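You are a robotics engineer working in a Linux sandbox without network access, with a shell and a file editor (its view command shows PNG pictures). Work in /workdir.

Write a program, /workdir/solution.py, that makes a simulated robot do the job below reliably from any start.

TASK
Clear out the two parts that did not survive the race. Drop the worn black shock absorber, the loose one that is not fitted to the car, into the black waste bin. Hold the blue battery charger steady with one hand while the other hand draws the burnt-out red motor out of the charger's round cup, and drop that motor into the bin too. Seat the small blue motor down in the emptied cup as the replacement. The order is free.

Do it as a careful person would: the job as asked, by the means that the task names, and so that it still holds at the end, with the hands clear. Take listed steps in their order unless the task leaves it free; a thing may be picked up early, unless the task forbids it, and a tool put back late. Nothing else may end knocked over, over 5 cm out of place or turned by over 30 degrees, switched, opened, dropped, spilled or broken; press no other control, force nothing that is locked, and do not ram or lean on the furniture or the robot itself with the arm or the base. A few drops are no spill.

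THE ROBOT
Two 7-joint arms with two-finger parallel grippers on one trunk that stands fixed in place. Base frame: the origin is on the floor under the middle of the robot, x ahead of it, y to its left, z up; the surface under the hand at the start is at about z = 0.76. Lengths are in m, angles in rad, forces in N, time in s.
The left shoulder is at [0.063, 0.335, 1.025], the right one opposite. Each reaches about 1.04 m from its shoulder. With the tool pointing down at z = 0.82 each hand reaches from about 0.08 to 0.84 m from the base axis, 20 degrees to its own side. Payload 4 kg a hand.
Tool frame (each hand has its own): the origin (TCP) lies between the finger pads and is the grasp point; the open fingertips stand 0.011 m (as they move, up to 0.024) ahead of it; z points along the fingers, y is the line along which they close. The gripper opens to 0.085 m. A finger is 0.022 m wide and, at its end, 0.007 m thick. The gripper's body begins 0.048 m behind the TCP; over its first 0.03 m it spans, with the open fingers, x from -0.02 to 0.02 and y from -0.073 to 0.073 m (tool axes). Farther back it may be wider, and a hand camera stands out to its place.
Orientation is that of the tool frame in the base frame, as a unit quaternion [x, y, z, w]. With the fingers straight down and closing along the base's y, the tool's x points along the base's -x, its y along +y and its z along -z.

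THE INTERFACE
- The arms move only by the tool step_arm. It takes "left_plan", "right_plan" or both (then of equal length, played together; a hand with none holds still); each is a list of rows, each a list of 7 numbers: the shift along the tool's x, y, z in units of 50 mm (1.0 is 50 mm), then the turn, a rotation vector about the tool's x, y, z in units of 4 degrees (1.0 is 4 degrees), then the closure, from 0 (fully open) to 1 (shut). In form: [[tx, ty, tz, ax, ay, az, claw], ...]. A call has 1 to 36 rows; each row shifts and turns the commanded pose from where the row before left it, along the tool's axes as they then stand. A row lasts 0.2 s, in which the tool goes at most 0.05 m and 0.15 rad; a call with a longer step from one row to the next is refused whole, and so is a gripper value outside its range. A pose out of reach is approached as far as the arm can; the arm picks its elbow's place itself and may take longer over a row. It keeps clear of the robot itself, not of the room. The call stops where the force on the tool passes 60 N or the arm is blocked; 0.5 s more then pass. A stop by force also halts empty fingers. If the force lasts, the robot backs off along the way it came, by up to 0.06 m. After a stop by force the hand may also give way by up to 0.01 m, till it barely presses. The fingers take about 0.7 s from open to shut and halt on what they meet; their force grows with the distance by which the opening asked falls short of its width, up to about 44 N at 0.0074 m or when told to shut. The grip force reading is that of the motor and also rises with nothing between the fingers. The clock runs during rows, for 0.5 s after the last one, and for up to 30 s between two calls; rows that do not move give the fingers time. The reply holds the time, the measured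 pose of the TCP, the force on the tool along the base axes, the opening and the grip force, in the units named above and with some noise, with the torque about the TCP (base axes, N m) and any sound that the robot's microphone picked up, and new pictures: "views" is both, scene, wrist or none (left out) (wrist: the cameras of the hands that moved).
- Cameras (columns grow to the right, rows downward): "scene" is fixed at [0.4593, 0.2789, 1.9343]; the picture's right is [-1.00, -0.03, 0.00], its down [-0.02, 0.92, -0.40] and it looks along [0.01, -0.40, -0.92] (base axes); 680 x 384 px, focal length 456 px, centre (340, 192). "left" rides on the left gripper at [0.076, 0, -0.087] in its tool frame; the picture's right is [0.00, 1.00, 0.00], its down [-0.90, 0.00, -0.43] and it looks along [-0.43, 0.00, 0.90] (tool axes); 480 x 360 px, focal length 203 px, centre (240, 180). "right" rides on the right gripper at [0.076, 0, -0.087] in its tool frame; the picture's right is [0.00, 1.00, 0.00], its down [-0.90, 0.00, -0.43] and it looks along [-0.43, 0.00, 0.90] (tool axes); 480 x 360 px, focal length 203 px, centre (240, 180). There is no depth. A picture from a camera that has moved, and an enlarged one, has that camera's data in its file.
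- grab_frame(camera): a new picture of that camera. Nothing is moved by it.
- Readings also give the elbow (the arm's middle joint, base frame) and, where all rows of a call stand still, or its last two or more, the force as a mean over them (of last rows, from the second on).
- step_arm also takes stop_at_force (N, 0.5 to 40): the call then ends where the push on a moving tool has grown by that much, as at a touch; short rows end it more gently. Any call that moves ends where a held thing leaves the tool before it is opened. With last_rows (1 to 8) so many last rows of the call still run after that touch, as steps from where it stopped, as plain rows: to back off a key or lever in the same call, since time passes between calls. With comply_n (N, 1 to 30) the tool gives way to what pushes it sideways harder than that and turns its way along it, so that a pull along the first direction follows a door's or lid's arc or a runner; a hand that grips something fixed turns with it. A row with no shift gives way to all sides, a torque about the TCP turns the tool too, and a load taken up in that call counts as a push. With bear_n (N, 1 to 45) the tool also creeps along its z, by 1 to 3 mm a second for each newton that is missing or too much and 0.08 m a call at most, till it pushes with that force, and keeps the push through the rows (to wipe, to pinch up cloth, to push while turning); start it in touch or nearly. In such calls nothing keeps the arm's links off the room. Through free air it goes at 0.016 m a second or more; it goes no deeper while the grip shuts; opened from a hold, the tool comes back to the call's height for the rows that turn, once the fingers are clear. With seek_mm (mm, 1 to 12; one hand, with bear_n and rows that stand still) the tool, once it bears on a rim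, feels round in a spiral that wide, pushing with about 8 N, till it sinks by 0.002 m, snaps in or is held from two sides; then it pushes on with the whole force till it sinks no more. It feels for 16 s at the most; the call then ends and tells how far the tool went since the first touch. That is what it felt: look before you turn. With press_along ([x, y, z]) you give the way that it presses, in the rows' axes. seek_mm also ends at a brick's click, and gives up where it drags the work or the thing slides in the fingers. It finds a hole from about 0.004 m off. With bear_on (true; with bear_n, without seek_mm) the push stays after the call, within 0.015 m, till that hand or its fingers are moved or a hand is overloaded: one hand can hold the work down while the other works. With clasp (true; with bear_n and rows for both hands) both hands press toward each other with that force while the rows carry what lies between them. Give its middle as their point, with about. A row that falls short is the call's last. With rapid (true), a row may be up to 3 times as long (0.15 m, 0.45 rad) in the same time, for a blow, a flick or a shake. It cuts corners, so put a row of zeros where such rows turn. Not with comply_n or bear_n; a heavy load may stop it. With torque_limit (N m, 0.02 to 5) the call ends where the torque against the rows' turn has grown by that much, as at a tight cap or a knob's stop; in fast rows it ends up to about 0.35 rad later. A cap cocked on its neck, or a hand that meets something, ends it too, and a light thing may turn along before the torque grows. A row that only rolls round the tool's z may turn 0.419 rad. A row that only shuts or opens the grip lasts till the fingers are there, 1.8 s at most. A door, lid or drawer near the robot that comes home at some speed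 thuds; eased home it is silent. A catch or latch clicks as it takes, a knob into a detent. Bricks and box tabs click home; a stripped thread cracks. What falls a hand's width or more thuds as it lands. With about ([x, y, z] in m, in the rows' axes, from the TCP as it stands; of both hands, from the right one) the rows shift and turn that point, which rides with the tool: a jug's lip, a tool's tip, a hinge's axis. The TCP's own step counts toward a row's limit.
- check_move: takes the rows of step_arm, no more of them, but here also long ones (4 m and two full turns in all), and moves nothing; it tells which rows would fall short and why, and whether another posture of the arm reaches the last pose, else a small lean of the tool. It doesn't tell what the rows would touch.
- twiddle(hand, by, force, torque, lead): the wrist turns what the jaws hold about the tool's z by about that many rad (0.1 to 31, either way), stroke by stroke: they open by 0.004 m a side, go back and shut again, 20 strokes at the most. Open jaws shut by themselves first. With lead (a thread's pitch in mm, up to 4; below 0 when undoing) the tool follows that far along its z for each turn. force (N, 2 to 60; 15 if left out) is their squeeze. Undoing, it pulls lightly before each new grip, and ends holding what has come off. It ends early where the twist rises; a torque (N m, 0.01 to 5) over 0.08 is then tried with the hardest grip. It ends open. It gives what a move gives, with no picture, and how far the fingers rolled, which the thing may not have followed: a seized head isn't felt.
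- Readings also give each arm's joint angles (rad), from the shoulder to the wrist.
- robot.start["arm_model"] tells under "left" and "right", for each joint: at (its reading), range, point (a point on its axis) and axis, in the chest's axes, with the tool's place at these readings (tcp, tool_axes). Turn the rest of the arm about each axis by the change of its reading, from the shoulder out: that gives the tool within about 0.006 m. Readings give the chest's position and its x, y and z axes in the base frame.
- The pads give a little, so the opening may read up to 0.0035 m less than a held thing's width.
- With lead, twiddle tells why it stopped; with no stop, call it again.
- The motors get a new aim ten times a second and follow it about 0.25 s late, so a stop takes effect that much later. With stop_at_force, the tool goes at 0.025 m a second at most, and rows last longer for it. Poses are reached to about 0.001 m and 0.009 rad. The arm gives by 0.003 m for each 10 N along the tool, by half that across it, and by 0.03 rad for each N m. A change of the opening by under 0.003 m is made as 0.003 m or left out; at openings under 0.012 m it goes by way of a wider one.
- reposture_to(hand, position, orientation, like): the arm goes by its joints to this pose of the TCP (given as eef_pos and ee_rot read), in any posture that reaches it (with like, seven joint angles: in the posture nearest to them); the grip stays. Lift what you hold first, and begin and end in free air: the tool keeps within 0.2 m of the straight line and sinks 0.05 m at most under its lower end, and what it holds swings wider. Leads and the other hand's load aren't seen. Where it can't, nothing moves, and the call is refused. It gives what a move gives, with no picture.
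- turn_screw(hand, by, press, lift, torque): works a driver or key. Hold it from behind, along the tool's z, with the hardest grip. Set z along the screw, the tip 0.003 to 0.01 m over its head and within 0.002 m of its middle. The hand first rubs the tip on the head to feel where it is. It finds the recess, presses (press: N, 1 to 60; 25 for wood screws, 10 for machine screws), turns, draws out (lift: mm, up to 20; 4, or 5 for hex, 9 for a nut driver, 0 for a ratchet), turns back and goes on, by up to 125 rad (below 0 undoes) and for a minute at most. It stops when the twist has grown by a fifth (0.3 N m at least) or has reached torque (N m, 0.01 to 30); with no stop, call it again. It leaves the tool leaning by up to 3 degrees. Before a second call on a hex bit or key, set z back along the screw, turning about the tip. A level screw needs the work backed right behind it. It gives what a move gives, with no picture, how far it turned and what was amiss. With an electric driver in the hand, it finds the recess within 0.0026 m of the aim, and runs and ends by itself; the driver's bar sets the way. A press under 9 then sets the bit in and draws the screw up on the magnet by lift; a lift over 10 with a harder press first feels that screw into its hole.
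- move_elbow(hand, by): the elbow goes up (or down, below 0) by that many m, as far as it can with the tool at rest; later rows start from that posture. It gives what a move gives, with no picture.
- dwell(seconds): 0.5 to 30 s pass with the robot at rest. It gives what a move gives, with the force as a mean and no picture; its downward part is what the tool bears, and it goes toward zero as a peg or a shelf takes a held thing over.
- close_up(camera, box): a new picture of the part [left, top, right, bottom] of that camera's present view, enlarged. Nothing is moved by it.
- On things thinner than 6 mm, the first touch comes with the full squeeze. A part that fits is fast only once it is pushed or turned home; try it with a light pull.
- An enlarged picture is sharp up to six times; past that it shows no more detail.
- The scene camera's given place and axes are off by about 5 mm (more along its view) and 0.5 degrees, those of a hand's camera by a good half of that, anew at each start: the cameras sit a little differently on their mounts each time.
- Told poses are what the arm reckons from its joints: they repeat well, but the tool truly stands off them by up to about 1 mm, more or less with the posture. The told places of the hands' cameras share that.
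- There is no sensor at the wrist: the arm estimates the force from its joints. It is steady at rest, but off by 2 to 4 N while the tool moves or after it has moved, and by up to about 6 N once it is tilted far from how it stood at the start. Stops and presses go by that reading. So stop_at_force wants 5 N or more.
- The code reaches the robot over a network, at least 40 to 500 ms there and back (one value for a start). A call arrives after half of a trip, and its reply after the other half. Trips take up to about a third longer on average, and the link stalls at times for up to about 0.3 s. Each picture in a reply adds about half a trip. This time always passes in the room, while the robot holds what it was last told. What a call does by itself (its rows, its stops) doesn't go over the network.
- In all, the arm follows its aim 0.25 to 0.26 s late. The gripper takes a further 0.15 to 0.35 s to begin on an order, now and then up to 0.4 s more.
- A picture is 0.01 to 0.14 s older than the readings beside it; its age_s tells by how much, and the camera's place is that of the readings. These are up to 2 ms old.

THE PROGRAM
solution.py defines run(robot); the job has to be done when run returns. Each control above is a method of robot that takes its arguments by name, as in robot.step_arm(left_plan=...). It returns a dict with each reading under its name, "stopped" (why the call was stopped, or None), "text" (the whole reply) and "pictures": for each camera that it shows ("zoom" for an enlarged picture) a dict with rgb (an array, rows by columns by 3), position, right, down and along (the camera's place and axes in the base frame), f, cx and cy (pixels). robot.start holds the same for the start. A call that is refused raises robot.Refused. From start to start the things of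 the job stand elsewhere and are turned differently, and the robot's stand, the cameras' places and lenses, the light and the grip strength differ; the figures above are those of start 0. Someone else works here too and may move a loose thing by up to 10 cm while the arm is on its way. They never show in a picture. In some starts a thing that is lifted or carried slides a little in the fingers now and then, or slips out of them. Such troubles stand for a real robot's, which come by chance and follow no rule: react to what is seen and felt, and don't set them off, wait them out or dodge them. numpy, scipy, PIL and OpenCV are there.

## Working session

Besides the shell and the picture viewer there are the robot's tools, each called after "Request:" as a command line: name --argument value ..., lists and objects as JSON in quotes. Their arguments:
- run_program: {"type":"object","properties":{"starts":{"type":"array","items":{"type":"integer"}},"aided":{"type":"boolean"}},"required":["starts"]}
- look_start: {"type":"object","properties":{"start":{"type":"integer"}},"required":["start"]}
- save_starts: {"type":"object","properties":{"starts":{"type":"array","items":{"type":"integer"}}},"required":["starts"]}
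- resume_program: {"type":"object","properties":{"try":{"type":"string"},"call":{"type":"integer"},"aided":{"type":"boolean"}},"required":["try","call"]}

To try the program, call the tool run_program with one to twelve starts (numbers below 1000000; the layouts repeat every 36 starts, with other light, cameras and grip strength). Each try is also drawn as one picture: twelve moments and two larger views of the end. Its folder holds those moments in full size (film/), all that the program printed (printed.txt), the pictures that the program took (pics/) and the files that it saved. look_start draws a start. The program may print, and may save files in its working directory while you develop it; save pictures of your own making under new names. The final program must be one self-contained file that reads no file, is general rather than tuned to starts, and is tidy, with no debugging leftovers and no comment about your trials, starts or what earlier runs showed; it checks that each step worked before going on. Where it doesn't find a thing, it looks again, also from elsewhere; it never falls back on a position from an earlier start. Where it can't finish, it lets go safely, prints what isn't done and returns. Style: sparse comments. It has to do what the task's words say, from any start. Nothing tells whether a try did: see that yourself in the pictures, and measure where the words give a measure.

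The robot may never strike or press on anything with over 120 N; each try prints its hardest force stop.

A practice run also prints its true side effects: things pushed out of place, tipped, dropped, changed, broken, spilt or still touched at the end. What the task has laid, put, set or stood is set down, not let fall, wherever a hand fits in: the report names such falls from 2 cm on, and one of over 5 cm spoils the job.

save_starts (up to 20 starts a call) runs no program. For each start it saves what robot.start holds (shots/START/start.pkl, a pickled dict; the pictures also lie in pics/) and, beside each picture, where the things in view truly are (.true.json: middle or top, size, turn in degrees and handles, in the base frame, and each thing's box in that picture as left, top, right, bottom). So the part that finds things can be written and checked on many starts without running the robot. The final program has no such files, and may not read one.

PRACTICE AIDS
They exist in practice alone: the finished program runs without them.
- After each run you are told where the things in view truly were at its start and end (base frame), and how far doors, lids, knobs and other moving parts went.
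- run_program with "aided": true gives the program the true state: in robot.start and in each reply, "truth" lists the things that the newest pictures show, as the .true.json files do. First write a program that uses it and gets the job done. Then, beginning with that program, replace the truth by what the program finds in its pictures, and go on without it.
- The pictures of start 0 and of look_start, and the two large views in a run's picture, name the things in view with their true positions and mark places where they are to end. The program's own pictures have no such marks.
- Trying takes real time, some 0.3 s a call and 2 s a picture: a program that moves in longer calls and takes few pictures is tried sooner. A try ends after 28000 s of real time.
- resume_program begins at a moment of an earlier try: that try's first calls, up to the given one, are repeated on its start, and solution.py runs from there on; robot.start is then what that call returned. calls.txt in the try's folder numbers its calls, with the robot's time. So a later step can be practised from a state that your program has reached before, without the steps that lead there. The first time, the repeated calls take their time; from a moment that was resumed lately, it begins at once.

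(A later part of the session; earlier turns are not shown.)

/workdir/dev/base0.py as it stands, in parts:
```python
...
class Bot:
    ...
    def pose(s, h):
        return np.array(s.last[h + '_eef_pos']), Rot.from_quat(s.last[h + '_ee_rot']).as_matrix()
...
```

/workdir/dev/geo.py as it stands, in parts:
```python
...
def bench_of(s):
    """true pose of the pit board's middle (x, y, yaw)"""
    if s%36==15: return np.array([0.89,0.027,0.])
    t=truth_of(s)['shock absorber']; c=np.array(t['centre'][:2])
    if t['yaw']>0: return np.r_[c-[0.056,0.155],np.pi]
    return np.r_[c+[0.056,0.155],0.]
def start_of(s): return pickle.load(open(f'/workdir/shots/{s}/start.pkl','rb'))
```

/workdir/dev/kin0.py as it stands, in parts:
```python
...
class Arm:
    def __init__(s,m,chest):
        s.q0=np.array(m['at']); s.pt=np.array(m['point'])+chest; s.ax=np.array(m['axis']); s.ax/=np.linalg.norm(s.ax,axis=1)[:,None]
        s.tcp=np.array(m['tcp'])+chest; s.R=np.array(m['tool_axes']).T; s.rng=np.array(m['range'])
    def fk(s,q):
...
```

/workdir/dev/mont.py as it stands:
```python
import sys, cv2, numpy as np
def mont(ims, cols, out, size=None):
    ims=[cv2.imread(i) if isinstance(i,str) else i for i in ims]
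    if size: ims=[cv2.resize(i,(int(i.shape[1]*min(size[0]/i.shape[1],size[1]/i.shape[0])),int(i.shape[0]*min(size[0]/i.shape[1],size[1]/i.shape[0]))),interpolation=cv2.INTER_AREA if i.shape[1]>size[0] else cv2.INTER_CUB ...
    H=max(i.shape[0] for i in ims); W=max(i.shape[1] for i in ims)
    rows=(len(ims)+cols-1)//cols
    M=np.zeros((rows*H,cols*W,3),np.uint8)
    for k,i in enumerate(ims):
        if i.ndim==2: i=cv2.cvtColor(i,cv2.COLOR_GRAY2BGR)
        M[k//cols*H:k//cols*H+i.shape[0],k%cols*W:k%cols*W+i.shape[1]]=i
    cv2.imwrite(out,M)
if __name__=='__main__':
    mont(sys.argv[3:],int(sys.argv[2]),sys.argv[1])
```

View /workdir/v/a.png

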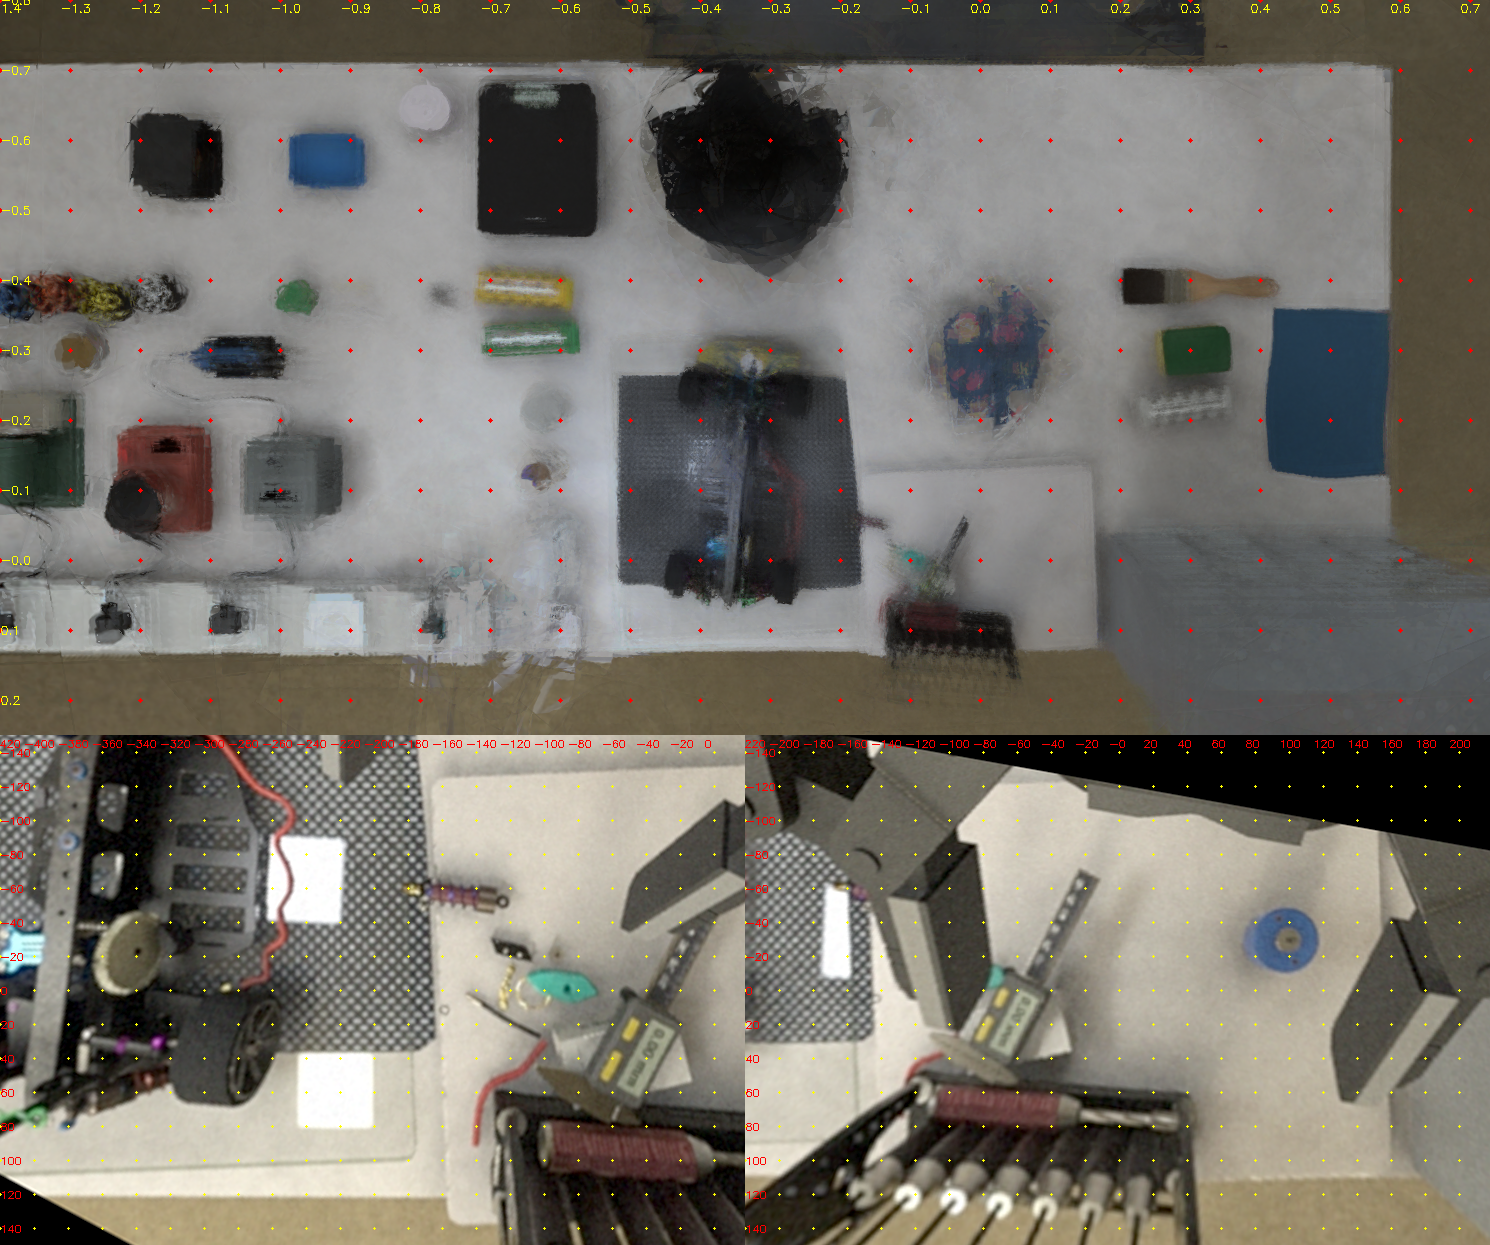

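```bash
cd /workdir && cat > dev/p1_model.py <<'EOF'
"""Bins the worn shock absorber and the red motor, and seats the blue motor in the charger's cup."""
import itertools

import cv2
import numpy as np
from scipy.optimize import least_squares, minimize
from scipy.spatial.transform import Rotation

HANDS = ("left", "right")
UP = np.array([0.0, 0.0, 1.0])
TABLE_Z, BOARD_Z, PLATE_Z = 0.76, 0.773, 0.765
OPEN = 0.085

BIN_RADIUS, BIN_FOOT_RADIUS, BIN_TOP = 0.12, 0.097, 1.03
MOTOR_RADIUS, MOTOR_BELL, MOTOR_CAN, MOTOR_SHAFT = 0.018, 0.012, 0.05, 0.066
SHOCK_RADIUS, SHOCK_LENGTH = 0.008, 0.061

# The charger, in its own frame.
DECK_Z, CUP_RIM_Z, TRAY_RIM_Z = 0.802, 0.82, 0.814
CUP = np.array([0.055, -0.022])

# The bench, in the frame of its pit board. Solids are (x0, x1, y0, y1, top).
TABLE = (-0.71, 0.13, -1.5, 0.585)
BOARD = (-0.137, 0.137, -0.17, 0.17)
PLATE = (-0.326, 0.12, -0.527, -0.179)
CAR = (-0.315, 0.065, -0.452, -0.24)
FIXTURES = (
    (-0.046, 0.126, 0.191, 0.596, 1.06),  # drawer cabinet
    (0.054, 0.128, -0.136, 0.042, 0.83), (0.07, 0.112, -0.136, 0.042, 0.95),  # tool stand
    (-0.005, 0.06, -0.11, -0.03, 0.812), (-0.04, 0.0, -0.052, -0.022, 0.806),  # caliper
    (-0.069, -0.04, -0.035, -0.011, 0.806), (-0.032, 0.015, -0.136, -0.07, 0.78),
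    (-0.275, -0.205, -0.43, -0.24, 0.826), (-0.012, 0.06, -0.452, -0.262, 0.826),  # car
    (-0.315, 0.065, -0.39, -0.28, 0.864), (-0.21, 0.0, -0.42, -0.25, 0.79),
    (-0.075, 0.04, -0.63, -0.57, 1.03), (-0.158, -0.112, -0.63, -0.585, 0.872),  # bottles
    (-0.25, -0.19, -0.632, -0.572, 0.82), (-0.41, -0.29, -0.72, -0.568, 0.784),  # cup, packs
    (-0.68, -0.465, -0.718, -0.548, 0.785), (-0.7, 0.13, -1.5, -0.74, 0.9),  # scale, far tools
    (-0.335, -0.195, 0.222, 0.365, 0.793), (-0.42, -0.365, 0.2, 0.428, 0.777),  # sponge, brush
)
LAMP_RING = (-0.068, -0.446, 0.11, 1.225, 1.265)
LAMP_ARM = ((0.06, -0.56, 0.77), (0.088, -0.601, 1.056), (0.2, -0.471, 1.27), (0.03, -0.455, 1.25))


def unit(v):
    return v / np.linalg.norm(v, axis=-1, keepdims=True)


def turn(axis, angle):
    return Rotation.from_rotvec(np.multiply.outer(angle, axis)).as_matrix()


def heading(angle):
    return np.stack([np.cos(angle), np.sin(angle), np.zeros_like(angle)], -1)


def leaning(azimuth, tilt, roll=0.0):
    """Tool axes with the fingers tilted from straight down toward the azimuth, camera outward."""
    return turn(UP, azimuth) @ turn([0, -1, 0], tilt) @ np.diag([1.0, -1, -1]) @ turn(UP, roll)


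def placed(pose, xy):
    """Points of a flat frame (x, y, yaw) in the base frame."""
    return np.asarray(xy) @ turn(UP, pose[2])[:2, :2].T + pose[:2]


def local(pose, xy):
    return (np.asarray(xy) - pose[:2]) @ turn(UP, pose[2])[:2, :2]


def within(rect, xy, margin=0.0):
    x, y = xy[..., 0], xy[..., 1]
    return (x > rect[0] - margin) & (x < rect[1] + margin) & (y > rect[2] - margin) & (y < rect[3] + margin)


def box(pose, x0, x1, y0, y1, top, bottom=0.7):
    middle = placed(pose, [(x0 + x1) / 2, (y0 + y1) / 2])
    return [*middle, pose[2], (x1 - x0) / 2, (y1 - y0) / 2, 0.0, bottom, top]


def post(xy, radius, top, bottom=0.7):
    return [xy[0], xy[1], 0.0, 0.0, 0.0, radius, bottom, top]


def distance_to(solids, points):
    """Distance from each point to the nearest of the upright boxes and posts."""
    x, y, z = (np.ascontiguousarray(points[..., i], np.float32) for i in range(3))
    nearest = np.full(x.shape, 9.0, np.float32)
    for cx, cy, yaw, hx, hy, radius, bottom, top in np.asarray(solids, np.float32):
        c, s, dx, dy = np.cos(yaw), np.sin(yaw), x - cx, y - cy
        u, v = np.abs(c * dx + s * dy) - hx, np.abs(c * dy - s * dx) - hy
        side = np.sqrt(np.maximum(u, 0) ** 2 + np.maximum(v, 0) ** 2) + np.minimum(np.maximum(u, v), 0) - radius
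        over = np.maximum(z - top, bottom - z)
        outside = np.sqrt(np.maximum(side, 0) ** 2 + np.maximum(over, 0) ** 2)
        np.minimum(nearest, outside + np.minimum(np.maximum(side, over), 0), out=nearest)
    return nearest


def bench_solids(pose):
    solids = [box(pose, *TABLE, TABLE_Z), box(pose, *BOARD, BOARD_Z), box(pose, *PLATE, PLATE_Z)]
    solids += [box(pose, *fixture) for fixture in FIXTURES]
    solids.append(post(placed(pose, LAMP_RING[:2]), LAMP_RING[2], LAMP_RING[4], LAMP_RING[3]))
    for a, b in itertools.pairwise(np.array(LAMP_ARM)):
        solids += [post(placed(pose, p[:2]), 0.03, p[2] + 0.03, p[2] - 0.03) for p in np.linspace(a, b, 6)[1:]]
    return solids


def bin_solids(xy):
    return [post(xy, BIN_RADIUS + 0.004, BIN_TOP, 0.88), post(xy, 0.112, 0.88)]


def charger_solids(pose):
    return [box(pose, -0.085, 0.085, -0.075, 0.075, DECK_Z), box(pose, -0.075, 0.075, 0.008, 0.068, TRAY_RIM_Z),
            post(placed(pose, CUP), 0.024, CUP_RIM_Z), post(placed(pose, [-0.045, -0.055]), 0.014, 0.82),
            post(placed(pose, [0.005, -0.056]), 0.012, 0.81)]


def tip_reach(width):
    """How far the fingertips stand ahead of the TCP at this opening."""
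    return np.sqrt(0.0575 ** 2 - (0.037 - (OPEN - width) / 2) ** 2) - 0.033


def hand_balls(width):
    """The hand as balls (x, y, z, radius, wanted clearance) in the tool frame."""
    half, tip, swing = width / 2, tip_reach(width), 0.8 * (1 - width / OPEN)
    knuckle = np.array([0.0306 + 0.0315 * np.cos(swing), -0.092 + 0.0315 * np.sin(swing)])
    joint = np.array([half + 0.024, tip - 0.052])
    finger = [(x, half + 0.004, tip - back, 0.004, 0.0) for x in (-0.007, 0.007) for back in (0.004, 0.014)]
    finger += [(x, half + 0.007, tip - 0.028, 0.008, 0.002) for x in (-0.005, 0.005)]
    finger += [(0, half + 0.011, tip - 0.046, 0.014, 0.003), (0, 0.02, -0.072, 0.025, 0.004)]
    finger += [(0, *p, 0.011, 0.004) for p in (joint, (joint + knuckle) / 2, knuckle)]
    balls = finger + [(x, -y, z, r, c) for x, y, z, r, c in finger]
    balls += [(0, 0, z, 0.042, 0.008) for z in (-0.127, -0.165, -0.2, -0.235, -0.27)]
    balls += [(-0.04, 0, -0.102, 0.025, 0.006), (0.081, 0, -0.101, 0.022, 0.006)]
    balls += [(0.064, y, -0.156, 0.021, 0.008) for y in (-0.03, 0, 0.03)]
    return np.array(balls)


class Arm:
    """Kinematics of one arm, for many postures at once."""

    def __init__(self, model, chest, axes):
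        self.at, self.limits = np.array(model["at"]), np.array(model["range"])
        self.points = np.array(model["point"]) @ axes + chest
        self.axes = unit(np.array(model["axis"]) @ axes)
        self.tcp = np.array(model["tcp"]) @ axes + chest
        self.tool = Rotation.from_matrix((np.array(model["tool_axes"]) @ axes).T).as_matrix()
        self.skew = np.cross(np.eye(3)[None], self.axes[:, None])
        self.shoulder = self.points[1]

    def forward(self, q):
        """TCP, tool axes, joint points and joint axes."""
        angle = (np.atleast_2d(q) - self.at)[..., None, None]
        spins = np.eye(3) + np.sin(angle) * self.skew + (1 - np.cos(angle)) * (self.skew @ self.skew)
        points, axes = np.empty((2, len(angle), 7, 3))
        points[:, 0], axes[:, 0], frame = self.points[0], self.axes[0], spins[:, 0]
        for j in range(1, 7):
            points[:, j] = points[:, j - 1] + frame @ (self.points[j] - self.points[j - 1])
            axes[:, j] = frame @ self.axes[j]
            frame = frame @ spins[:, j]
        return points[:, 6] + frame @ (self.tcp - self.points[6]), frame @ self.tool, points, axes

    def inverse(self, q, position, rotation, rounds, damping=1e-5):
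        """Least joint motion from q toward the poses, as the robot does it; also tells which are reached."""
        for done in range(rounds + 1):
            p, r, points, axes = self.forward(q)
            twist = Rotation.from_matrix(rotation @ r.transpose(0, 2, 1)).as_rotvec()
            error = np.hstack([position - p, twist])
            if done == rounds:
                return q, (np.linalg.norm(error[:, :3], axis=1) < 0.001) & (np.linalg.norm(twist, axis=1) < 0.01)
            jt = np.concatenate([np.cross(axes, p[:, None] - points), axes], 2)
            step = (jt @ np.linalg.solve(jt.transpose(0, 2, 1) @ jt + damping * np.eye(6), error[..., None]))[..., 0]
            step *= np.minimum(1, 0.5 / (np.abs(step).max(1, keepdims=True) + 1e-9))
            q = np.clip(q + step, *self.limits.T)

    def postures(self, position, rotation, swivels=(-0.8, 0.0, 0.8)):
        """Elbow-up postures that reach the poses, and the index of the pose that each belongs to."""
        wrist = position - 0.31 * rotation[:, :, 2] - self.shoulder
        span = np.linalg.norm(wrist, axis=1)
        near = np.flatnonzero((span < 0.732) & (span > 0.26))
        if not len(near):
            return np.empty((0, 7)), near
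        index = np.repeat(near, 2 * len(swivels))
        swivel = np.tile(np.repeat(swivels, 2), len(near))
        wrist, span = wrist[index], span[index]
        line = wrist / span[:, None]
        side = unit(np.cross(line, UP))
        out = np.cross(side, line) * np.cos(swivel)[:, None] + side * np.sin(swivel)[:, None]
        along = (0.4208 ** 2 - 0.3143 ** 2 + span ** 2) / (2 * span)
        elbow = line * along[:, None] + out * np.sqrt(0.4208 ** 2 - along ** 2)[:, None]
        q = np.tile([0.0, 0.6, 0.0, 1.0, 0.0, 1.0, 0.0], (len(index), 1))
        q[1::2, 5] = -1.0
        links = (unit(elbow), unit(wrist - elbow), rotation[index, :, 2])
        for j, link in zip((0, 2, 4), links):
            for k in (j, j + 1):
                _, r, points, axes = self.forward(q)
                now = r[:, :, 2] if j == 4 else points[:, j + 3] - points[:, j + 1]
                q[:, k] += angle_about(axes[:, k], now, link)
        _, r, _, axes = self.forward(q)
        q[:, 6] += angle_about(axes[:, 6], r[:, :, 0], rotation[index, :, 0])
        q = np.clip((q + np.pi) % (2 * np.pi) - np.pi, *self.limits.T)
        q, reached = self.inverse(q, position[index], rotation[index], 5, 1e-4)
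        return q[reached], index[reached]

    def follow(self, q, positions, rotations):
        """Postures (posture, step, joint) along tool paths, and which paths can be followed."""
        trail, good = [], np.ones(len(q), bool)
        for k in range(positions.shape[1]):
            after, reached = self.inverse(q, positions[:, k], rotations[:, k], 2)
            good &= reached & (np.abs(after - q).max(1) < 0.45)
            q = after
            trail.append(q)
        return np.stack(trail, 1), good

    def slack(self, q):
        """Distance from the nearest joint limit."""
        return np.minimum(q - self.limits[:, 0], self.limits[:, 1] - q).min(-1)

    def body(self, q, balls):
        """Centres, radii and wanted clearances of the balls that stand for the arm and its hand."""
        p, r, points, _ = self.forward(q)
        shoulder, elbow, wrist = points[:, 1, None], points[:, 3, None], points[:, 5, None]
        upper = shoulder + (elbow - shoulder) * np.linspace(0.2, 1, 8)[:, None]
        fore = elbow + (wrist - elbow) * np.linspace(0.15, 1, 7)[:, None]
        hand = p[:, None] + balls[:, :3] @ r.transpose(0, 2, 1)
        radii = np.r_[[0.053] * 6, 0.058, 0.066, 0.056, [0.046] * 4, 0.05, 0.056, balls[:, 3]]
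        return np.concatenate([upper, fore, hand], 1), radii, np.r_[[0.012] * 15, balls[:, 4]]


def angle_about(axis, a, b):
    a, b = (v - axis * (v * axis).sum(-1, keepdims=True) for v in (a, b))
    return np.arctan2((np.cross(a, b) * axis).sum(-1), (a * b).sum(-1))


def gap_between(centres, radii, other, other_radii):
    """Least distance between each of many sets of balls and one other set."""
    a, b = centres.astype(np.float32), other.astype(np.float32)
    square = (a * a).sum(-1)[..., None] + (b * b).sum(-1) - 2 * a @ b.T
    return ((np.sqrt(np.maximum(square, 0)) - other_radii.astype(np.float32)).min(-1) - radii).min(-1)
EOF
cat > dev/t1.py <<'EOF'
import sys,time; sys.path.insert(0,'dev')
from geo import start_of,bench_of
exec(open('dev/p1_model.py').read())
d=start_of(0)
A={h:Arm(d['arm_model'][h],np.array(d['chest position']),np.array(d['chest axes'])) for h in HANDS}
az,tl,ro=[g.ravel() for g in np.meshgrid(np.radians(np.arange(-180,180,15)),np.radians(np.arange(0,65,5)),[0,np.pi])]
R=leaning(az,tl,ro); P=np.tile([0.6,0.1,0.85],(len(R),1))
for h in HANDS:
    t=time.time(); q,i=A[h].postures(P,R); print(len(R),len(q),len(set(i)),time.time()-t)
    t=time.time(); c,r,w=A[h].body(q,hand_balls(0.06)); g=distance_to(bench_solids(bench_of(0)),c); print(time.time()-t,c.shape)
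print(A['left'].forward(d['left_joint angles'])[0], d['left_eef_pos'])
c,r,w=A['right'].body([-0.244, 0.524, -0.428, 2.189, -0.269, -0.775, 0.347],hand_balls(0.085))
print((distance_to(bin_solids([0.415,-0.238]),c)-r).round(3)[0,:20])
c,r,w=A['left'].body([0.178, 1.107, -0.251, 1.916, -0.255, -1.292, 0.236],hand_balls(0.085))
print((distance_to(bench_solids(bench_of(0))+charger_solids(np.array([0.609,0.106,np.radians(-174)])),c)-r).round(3)[0])
EOF
python3 dev/t1.py
```

```text
624 3002 526 0.09605574607849121
0.03984403610229492 (3002, 47, 3)
624 2213 382 0.05553865432739258
0.027825355529785156 (2213, 47, 3)
[[0.33626088 0.1677751  1.22134395]] [0.3367, 0.168, 1.2207]
[0.167 0.166 0.175 0.193 0.218 0.248 0.277 0.306 0.271 0.239 0.197 0.158
 0.119 0.076 0.032 0.163 0.155 0.168 0.16  0.141]
[ 0.253  0.272  0.293  0.315  0.337  0.358  0.366  0.362  0.326  0.293
  0.25   0.207  0.166  0.12   0.074  0.065  0.06   0.077  0.071  0.049
  0.057  0.038  0.025  0.038  0.039  0.044  0.064  0.066  0.077  0.079
  0.063  0.071  0.055  0.026  0.063  0.061  0.059  0.014  0.031  0.034
  0.045  0.064 -0.014  0.108  0.108  0.105  0.107]
```

```bash
cd /workdir && sed -i 's/^from scipy.spatial.transform import Rotation/from scipy.sparse.csgraph import dijkstra\nfrom scipy.spatial.transform import Rotation/' dev/p1_model.py && cat > dev/p2_pilot.py <<'EOF'


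class Trouble(Exception):
    """A step that did not work; it may be tried anew."""


def other(hand):
    return HANDS[hand == "left"]


def between(p0, r0, p1, r1, shares):
    """Poses (pose, step) at these shares of the straight way from one pose to another."""
    p0, p1 = np.broadcast_arrays(np.atleast_2d(p0), np.atleast_2d(p1))
    r0, r1 = (np.array(np.broadcast_to(r, (len(p0), 3, 3))) for r in (r0, r1))
    twist = Rotation.from_matrix(r0.transpose(0, 2, 1) @ r1).as_rotvec()[:, None] * shares[:, None]
    turned = Rotation.from_rotvec(twist.reshape(-1, 3)).as_matrix().reshape(len(p0), -1, 3, 3)
    return p0[:, None] + (p1 - p0)[:, None] * shares[:, None], r0[:, None] @ turned


def joint_line(a, b):
    return np.linspace(a, b, int(np.max(np.abs(b - a) * [1, 1, 0.8, 0.8, 0.5, 0.5, 0.2]) / 0.025) + 2)


class Pilot:
    """Moves the arms clear of the room and of each other."""

    def __init__(self, robot):
        self.robot, self.state, self.heard = robot, robot.start, ""
        chest, axes = np.array(self.state["chest position"]), np.array(self.state["chest axes"])
        self.arms = {h: Arm(robot.start["arm_model"][h], chest, axes) for h in HANDS}
        self.aim = {h: self.pose(h) for h in HANDS}
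        self.claw = dict.fromkeys(HANDS, 0.0)
        self.load = {h: np.empty((0, 5)) for h in HANDS}
        self.busy = None
        self.trunk = [post(self.arms[h].points[0], 0.045, 1.0) for h in HANDS]
        self.trunk += [post(chest[:2] - [0.08, 0], 0.05, 1.9), post(chest[:2] - [0.03, 0], 0.13, 1.9, 1.58)]
        self.random = np.random.default_rng(0)

    def pose(self, hand):
        return np.array(self.state[hand + "_eef_pos"]), Rotation.from_quat(self.state[hand + "_ee_rot"]).as_matrix()

    def joints(self, hand):
        return np.array(self.state[hand + "_joint angles"])

    def width(self, hand):
        return float(np.clip(self.state[hand + "_width"], 0, OPEN))

    def force(self, hand):
        return np.array(self.state[hand + "_force"])

    def balls(self, hand):
        return np.vstack([hand_balls(self.width(hand)), self.load[hand]])

    def body(self, hand, q=None):
        return self.arms[hand].body(self.joints(hand) if q is None else q, self.balls(hand))

    def clearance(self, hand, q, solids, balls=None, both=None):
        """Room to spare in each posture. The other arm counts when it is busy, or as told."""
        flat = np.reshape(q, (-1, 7))
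        centres, radii, wanted = self.arms[hand].body(flat, self.balls(hand) if balls is None else balls)
        spare = (distance_to(solids, centres) - radii - wanted).min(1)
        spare = np.minimum(spare, (distance_to(self.trunk, centres[:, 8:]) - radii[8:]).min(1) - 0.02)
        if self.busy == other(hand) if both is None else both:
            mate, mate_radii, _ = self.body(other(hand))
            spare = np.minimum(spare, gap_between(centres, radii, mate[0], mate_radii) - 0.012)
        return spare.reshape(np.shape(q)[:-1])

    def call(self, tool, **arguments):
        try:
            reply = getattr(self.robot, tool)(**arguments)
        except self.robot.Refused as refusal:
            raise Trouble(f"{tool} was refused: {refusal}") from None
        if "left_eef_pos" in reply:
            self.state = reply
        self.heard += reply["text"]
        return reply

    def rows(self, hand, positions, rotations, **options):
        """Steps through the poses, a row each. Returns why it stopped early, if it did."""
        for first in range(0, len(positions), 36):
            (p, r), plan = self.aim[hand], []
            for p1, r1 in zip(positions[first:first + 36], rotations[first:first + 36]):
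                twist = np.degrees(Rotation.from_matrix(r.T @ r1).as_rotvec()) / 4
                plan.append([float(v) for v in (*(r.T @ (p1 - p) / 0.05), *twist, self.claw[hand])])
                p, r = p1, r1
            stopped = self.call("step_arm", **{hand + "_plan": plan}, views="none", **options)["stopped"]
            short = "short" in self.state["text"]
            self.aim[hand] = self.pose(hand) if stopped or short or "bear_n" in options else (p, r)
            if stopped:
                return stopped
        return None

    def glide(self, hand, stations, pace=0.03, **options):
        """Straight moves through (position, rotation) stations, eased at their ends."""
        positions, rotations = [], []
        for (p0, r0), (p1, r1) in itertools.pairwise([self.aim[hand], *stations]):
            length = max(np.linalg.norm(p1 - p0) / pace, Rotation.from_matrix(r0.T @ r1).magnitude() / 0.11)
            count = int(1.3 * length) + 1
            shares = np.arange(1, count + 1) / count
            p, r = between(p0, r0, p1, r1, shares - 0.3 * np.sin(2 * np.pi * shares) / (2 * np.pi))
            positions += list(p[0])
            rotations += list(r[0])
        return self.rows(hand, positions, rotations, **options)

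    def shift(self, hand, by, pace=0.03, **options):
        return self.glide(hand, [(self.aim[hand][0] + by, self.aim[hand][1])], pace, **options)

    def stay(self, hand, count=1, **options):
        return self.rows(hand, [self.aim[hand][0]] * count, [self.aim[hand][1]] * count, **options)

    def grip(self, hand, width):
        self.claw[hand] = float(1 - width / OPEN)
        self.stay(hand)
        return self.width(hand)

    def bear(self, hand, force, count=4, **options):
        down = [float(v) for v in self.aim[hand][1].T @ -UP]
        return self.stay(hand, count, bear_n=force, press_along=down, **options)

    def route(self, hand, goal, solids, both):
        """Joint-space corners of a clear way to the goal posture, or None."""
        arm, start = self.arms[hand], self.joints(hand)
        nodes = start + (goal - start) * self.random.uniform(0, 1, (900, 1))
        nodes += self.random.normal(size=nodes.shape) * self.random.uniform(0.05, 0.7, (900, 1))
        nodes[:, 1] -= self.random.uniform(0, 0.4, 900)
        nodes = nodes[arm.slack(nodes) > 0.1]
        room = self.clearance(hand, nodes, solids, both=both)
        ends = self.clearance(hand, [start, goal], solids, both=both)
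        for margin in (0.035, 0.015, 0.0):
            corners = np.vstack([start, goal, nodes[room > margin + 0.01][:250]])
            cost = np.linalg.norm((corners[:, None] - corners) * [1, 1, 0.7, 0.7, 0.4, 0.4, 0.2], axis=2) + 0.15
            tried = {}
            for _ in range(120):
                before = dijkstra(cost, indices=1, return_predecessors=True)[1]
                if before[0] < 0:
                    break
                way = [0]
                while way[-1] != 1:
                    way.append(before[way[-1]])
                for edge in itertools.pairwise(way):
                    if edge not in tried:
                        line = joint_line(*corners[list(edge)])
                        off = np.linalg.norm(line[:, None] - corners[:2], axis=2)
                        wanted = np.minimum(margin, (ends - 0.003 + 0.04 * off).min(1))
                        tried[edge] = np.all(self.clearance(hand, line, solids, both=both) >= wanted)
                    if not tried[edge]:
                        cost[edge] = cost[edge[::-1]] = 0
                        break
                else:
                    return corners[way]
        return None

    def swing(self, hand, a, b, depth=0):
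        p, r, _, _ = self.arms[hand].forward(np.linspace(a, b, 15))
        stray = np.linalg.norm(p - np.linspace(p[0], p[-1], 15), axis=1).max()
        if depth < 4 and (stray > 0.1 or p[:, 2].min() < min(p[0, 2], p[-1, 2]) - 0.03):
            self.swing(hand, a, (a + b) / 2, depth + 1)
            return self.swing(hand, (a + b) / 2, b, depth + 1)
        stopped = self.call("reposture_to", hand=hand, position=p[-1].tolist(), like=b.tolist(),
                            orientation=Rotation.from_matrix(r[-1]).as_quat().tolist())["stopped"]
        self.aim[hand] = self.pose(hand) if stopped else (p[-1], r[-1])
        if stopped:
            raise Trouble(f"the {hand} arm was stopped: {stopped}")
        return None

    def travel(self, hand, goal, solids, then=()):
        """Goes to a posture through free air; the other arm makes way for that and for the postures in then."""
        ahead = np.reshape([goal, *then], (-1, 7))
        way = None
        if self.busy == other(hand) or self.clearance(hand, ahead, solids[:0], both=True).min() > 0.05:
            way = self.route(hand, goal, solids, True)
        if way is None and self.busy is None:
            way = self.route(hand, goal, solids, False)
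            if way is not None:
                swept = np.vstack([joint_line(a, b) for a, b in itertools.pairwise(way)] + [ahead])
                self.make_way(other(hand), swept, solids)
        if way is None:
            raise Trouble(f"no clear way for the {hand} arm")
        for a, b in itertools.pairwise(way):
            self.swing(hand, a, b)

    def make_way(self, hand, swept, solids):
        """Parks this arm clear of the postures that the other one is going to pass."""
        arm, side = self.arms[hand], 1 if hand == "left" else -1
        mate, mate_radii, _ = self.body(other(hand), swept[np.linspace(0, len(swept) - 1, 24).astype(int)])
        mate, mate_radii = mate.reshape(-1, 3), np.tile(mate_radii, 24)
        centres, radii, _ = self.body(hand)
        if gap_between(centres, radii, mate, mate_radii)[0] > 0.05:
            return
        bearing, reach, height, spin = grid(side * np.radians([0, 20, 40, 60, 80, 100]), [0.28, 0.38], [1.2, 1.3],
                                            np.radians([-120, -60, 0, 60, 120]))
        spots = arm.shoulder * [1, 1, 0] + heading(bearing) * reach[:, None] + UP * height[:, None]
        q, _ = arm.postures(spots, leaning(bearing + spin, 0 * spin), (0.0,))
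        centres, radii, _ = self.body(hand, q)
        room = np.minimum(gap_between(centres, radii, mate, mate_radii), self.clearance(hand, q, solids, both=True))
        merit = 20 * np.minimum(room, 0.12) - np.linalg.norm((q - self.joints(hand)) * 0.5, axis=1)
        for k in [k for k in np.argsort(-merit) if room[k] > 0.03 and arm.slack(q[k]) > 0.1][:4]:
            way = self.route(hand, q[k], solids, True)
            if way is not None:
                for a, b in itertools.pairwise(way):
                    self.swing(hand, a, b)
                return
        raise Trouble(f"the {hand} arm cannot make way")


def grid(*ranges):
    return [g.ravel() for g in np.meshgrid(*ranges, indexing="ij")]
EOF
cat > dev/x1.py <<'EOF'


def run(robot):
    P = Pilot(robot)
    T = {t['name']: t for t in robot.start['truth']}
    s = np.array(T['shock absorber']['centre']); bench = np.r_[s[:2] + [0.056, 0.155], 0]
    c = T['battery charger']
    solids = bench_solids(bench) + bin_solids(T['waste bin']['centre']) + charger_solids(np.r_[c['centre'][:2], np.radians(c['yaw'])])
    solids += [post(t['centre'], 0.02, t['centre'][2] + 0.04) for t in robot.start['truth'] if t['name'] == 'electric motor']
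    call = P.call
    def loud(tool, **a):
        r = call(tool, **a)
        if tool == 'reposture_to':
            h = a['hand']
            print('repost', h, 't', r['t'], 'dq', np.round(P.joints(h) - a['like'], 2), 'dp', np.round((P.pose(h)[0] - a['position']) * 1000, 1), [l for l in r['text'].split('\n') if not l.startswith(('left', 'right', 'chest', 't:', 'truth'))])
        return r
    P.call = loud
    def shock():
        r = robot.grab_frame(camera=h)
        t = [t for t in r['truth'] if t['name'] == 'shock absorber']
        return t[0] if t else None
    for h, az, tilt, roll, w in (('left', -5, 35, 0, 0.085), ('left', -60, 45, 0, 0.045), ('left', -40, 40, 0, 0.05), ('left', -40, 38, 35, 0.035), ('left', -25, 35, 50, 0.035)):
        R = leaning(np.radians(az), np.radians(tilt), np.radians(roll))
        wf = 0.061 if w > 0.08 else 0.016
        low = lambda ww: min((R @ [x, y, tip_reach(ww)])[2] for x in (-0.011, 0.011) for y in (-ww / 2 - 0.0075, ww / 2 + 0.0075))
        lowest = min(low(ww) for ww in np.linspace(wf, w, 6))
        p = s - R[:, 2] * (tip_reach(wf) - 0.006)
        ds = (0.7745 - (p[2] + lowest)); p = p + UP * ds
        q, i = P.arms[h].postures(np.array([p - R[:, 2] * 0.07]), R[None])
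        print('TRY', az, tilt, roll, 'raise', round(ds, 4), 'sidelean', np.degrees(np.arcsin(R[2, 1])).round(), 'closing', np.degrees(np.arctan2(R[1, 1], R[0, 1])).round(), len(q))
        if not len(q): continue
        P.grip(h, w)
        k = np.argmax(P.clearance(h, q, solids).clip(0, 0.03) + 0.01 * P.arms[h].slack(q) - 0.002 * np.abs(q[:, 2]))
        P.travel(h, q[k], solids)
        robot.close_up(camera=h, box=[160, 120, 320, 240])
        print(P.glide(h, [(p, R)], 0.02, stop_at_force=8), np.round((P.pose(h)[0] - p) * 1000, 1), P.force(h), P.joints(h))
        print('width', P.grip(h, 0), P.force(h), shock())
        P.shift(h, UP * 0.04, 0.015)
        robot.close_up(camera=h, box=[160, 160, 320, 280])
        print('width', P.width(h), shock())
        P.shift(h, -UP * 0.04, 0.015)
        P.grip(h, w); t = shock(); print(t)
        P.shift(h, -R[:, 2] * 0.07)
        s = np.array(shock()['centre'])
EOF
cat dev/p1_model.py dev/p2_pilot.py dev/x1.py > solution.py
```

```text
(no output)
```

Request:
run_program --starts '[0]' --aided true

```text
start 0: the program ran to its end; ended at 99 s after 71 calls; force stops 0; side effects: none; picture: runs/007_start0/film.png
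truly, at the start (base frame, m): shock absorber middle [0.834, -0.078, 0.781], turned -90.0 degrees; waste bin middle [0.415, -0.238, 0.895], turned -76.0 degrees; battery charger middle [0.609, 0.106, 0.79], turned -174.0 degrees; electric motor middle [0.552, 0.121, 0.829], turned -174.0 degrees; electric motor middle [0.864, 0.167, 0.8], turned -70.0 degrees; charger motor cup top [0.552, 0.121, 0.802], turned -174.0 degrees
truly, at the end (base frame, m): shock absorber middle [0.863, -0.064, 0.781], turned -62.0 degrees; waste bin middle [0.415, -0.238, 0.895], turned -76.0 degrees; battery charger middle [0.609, 0.106, 0.79], turned -174.0 degrees; electric motor middle [0.552, 0.121, 0.829], turned -174.0 degrees; electric motor middle [0.864, 0.167, 0.8], turned -70.0 degrees; charger motor cup top [0.552, 0.121, 0.802], turned -174.0 degrees; wire connector middle [0.874, -0.046, 0.776], turned -75.0 degrees; wheel hex spacer middle [0.868, -0.021, 0.776], turned -90.0 degrees; small retaining clip middle [0.837, -0.098, 0.761], turned -90.0 degrees; key ring middle [0.888, -0.024, 0.777], turned -90.0 degrees; digital caliper middle [0.884, 0.013, 0.805], turned -90.0 degrees; tinned wire offcut middle [0.904, -0.051, 0.775], turned -90.0 degrees; o-ring middle [0.901, -0.085, 0.774], turned -90.0 degrees; small sealed box middle [0.919, 0.011, 0.786], turned -90.0 degrees; silicone wire offcut middle [0.945, -0.051, 0.775]; servo lead middle [0.815, -0.19, 0.769]
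truly, parts that move: front right car wheel turns from 0 (shut) to 360 (open) degrees: -0 at the start, -0 to -0 on the way, -0 at the end; rear right car wheel turns from 0 (shut) to 360 (open) degrees: -0 at the start, -0 to -0 on the way, -0 at the end
016], 'yaw': -53.0, 'tilt': 42, 'foot_top_z': [0.767, 0.799]}
width 0.016 {'name': 'shock absorber', 'centre': [0.842, -0.077, 0.822], 'size': [0.061, 0.022, 0.016], 'yaw': -53.0, 'tilt': 42, 'foot_top_z': [0.806, 0.838]}
{'name': 'shock absorber', 'centre': [0.845, -0.076, 0.781], 'size': [0.061, 0.022, 0.016], 'yaw': -57.0, 'tilt': 77, 'foot_top_z': [0.764, 0.797]}
TRY -40 40 0 raise 0.0052 sidelean 0.0 closing -130.0 6
repost left t 52.3 dq [-0.01 -0.   -0.02  0.    0.01 -0.01 -0.01] dp [ 0.4 -0.3  0.3] []
None [-0.  -0.  -0.4] [-0.7 -0.1  1.3] [ 0.424  1.216  0.054  0.796 -0.494  0.496  0.635]
width 0.016 [0.2 1.6 1.2] {'name': 'shock absorber', 'centre': [0.843, -0.075, 0.781], 'size': [0.061, 0.022, 0.016], 'yaw': -38.0, 'tilt': 75, 'foot_top_z': [0.764, 0.797]}
width 0.016 {'name': 'shock absorber', 'centre': [0.844, -0.075, 0.82], 'size': [0.061, 0.022, 0.016], 'yaw': -38.0, 'tilt': 76, 'foot_top_z': [0.803, 0.836]}
{'name': 'shock absorber', 'centre': [0.843, -0.075, 0.781], 'size': [0.061, 0.022, 0.016], 'yaw': -38.0, 'tilt': 72, 'foot_top_z': [0.764, 0.797]}
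TRY -40 38 35 raise 0.0116 sidelean -21.0 closing -159.0 6
repost left t 69.4 dq [-0.02  0.   -0.04  0.    0.06 -0.01 -0.04] dp [ 0.1 -0.   0.3] []
None [-0.6  0.  -0.1] [0.7 0.5 1.4] [ 0.415  1.216  0.014  0.747 -0.351  0.56   1.127]
width 0.0 [0.2 1.3 4.3] {'name': 'shock absorber', 'centre': [0.851, -0.073, 0.781], 'size': [0.061, 0.022, 0.016], 'yaw': -48.0, 'tilt': 73, 'foot_top_z': [0.764, 0.797]}
width 0.0 {'name': 'shock absorber', 'centre': [0.851, -0.073, 0.781], 'size': [0.061, 0.022, 0.016], 'yaw': -48.0, 'tilt': 72, 'foot_top_z': [0.764, 0.797]}
{'name': 'shock absorber', 'centre': [0.851, -0.073, 0.781], 'size': [0.061, 0.022, 0.016], 'yaw': -48.0, 'tilt': 72, 'foot_top_z': [0.764, 0.797]}
TRY -25 35 50 raise 0.0125 sidelean -26.0 closing -159.0 6
repost left t 85.6 dq [-0. -0. -0.  0.  0.  0.  0.] dp [-0.3  0.4  0.2] []
None [-0.4  0.1  0.1] [-0.3  0.8  2.3] [0.483 1.251 0.019 0.623 0.014 0.656 0.822]
width 0.0 [-0.6  1.7  3.3] {'name': 'shock absorber', 'centre': [0.859, -0.067, 0.781], 'size': [0.061, 0.022, 0.016], 'yaw': -60.0, 'tilt': 147, 'foot_top_z': [0.766, 0.796]}
width 0.0 {'name': 'shock absorber', 'centre': [0.859, -0.066, 0.781], 'size': [0.061, 0.022, 0.016], 'yaw': -60.0, 'tilt': 144, 'foot_top_z': [0.765, 0.796]}
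{'name': 'shock absorber', 'centre': [0.863, -0.064, 0.781], 'size': [0.061, 0.022, 0.016], 'yaw': -62.0, 'tilt': 180, 'foot_top_z': [0.773, 0.789]}
```

```bash
cd /workdir/runs/007_start0 && head -16 printed.txt | cut -c1-220 | sed "s/'name': 'shock absorber', //; s/'size': .0.061, 0.022, 0.016., //"; head -12 calls.txt | tr '\n' ';'; cd pics; python3 /workdir/dev/mont.py /workdir/v/a.png 3 $(ls *_zoom.png | head -6)
```

```text
TRY -5 35 0 raise 0.0047 sidelean 0.0 closing -95.0 6
repost left t 11.5 dq [ 0.01 -0.    0.04  0.01 -0.05 -0.01  0.03] dp [-0.5  0.4  0.3] []
None [ 0.3  0.4 -0.1] [-0.2  2.5  2.1] [ 0.592  1.3    0.045  0.552  0.339  0.771 -0.682]
width 0.0536 [ 0.6 -0.6  3.3] {'centre': [0.84, -0.075, 0.781], 'yaw': -97.0, 'tilt': 2, 'foot_top_z': [0.772, 0.791]}
width 0.0536 {'centre': [0.84, -0.075, 0.82], 'yaw': -97.0, 'tilt': 2, 'foot_top_z': [0.811, 0.829]}
{'centre': [0.841, -0.076, 0.781], 'yaw': -98.0, 'tilt': 0, 'foot_top_z': [0.773, 0.789]}
TRY -60 45 0 raise 0.0055 sidelean 0.0 closing -150.0 6
repost left t 31.4 dq [ 0.   -0.    0.01  0.   -0.01  0.    0.01] dp [-0.3  0.5  0.3] []
repost left t 34.7 dq [-0.  0. -0. -0.  0. -0. -0.] dp [ 0.2 -0.3  0.1] []
None [ 0.3 -0.4  1.7] [-0.1  3.7  4.1] [ 0.316  1.295  0.061  0.667 -0.887  0.74   1.272]
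width 0.016 [0.5 1.6 1.1] {'centre': [0.842, -0.077, 0.783], 'yaw': -53.0, 'tilt': 42, 'foot_top_z': [0.767, 0.799]}
width 0.016 {'centre': [0.842, -0.077, 0.822], 'yaw': -53.0, 'tilt': 42, 'foot_top_z': [0.806, 0.838]}
{'centre': [0.845, -0.076, 0.781], 'yaw': -57.0, 'tilt': 77, 'foot_top_z': [0.764, 0.797]}
TRY -40 40 0 raise 0.0052 sidelean 0.0 closing -130.0 6
repost left t 52.3 dq [-0.01 -0.   -0.02  0.    0.01 -0.01 -0.01] dp [ 0.4 -0.3  0.3] []
None [-0.  -0.  -0.4] [-0.7 -0.1  1.3] [ 0.424  1.216  0.054  0.796 -0.494  0.496  0.635]
1 0.8 s step_arm;2 11.5 s reposture_to;3 11.7 s close_up;4 15.3 s step_arm;5 17.4 s step_arm;6 17.6 s grab_frame;7 19.4 s step_arm;8 19.6 s close_up;9 19.9 s grab_frame;10 21.5 s step_arm;11 23.0 s step_arm;12 23.2 s grab_frame;
```

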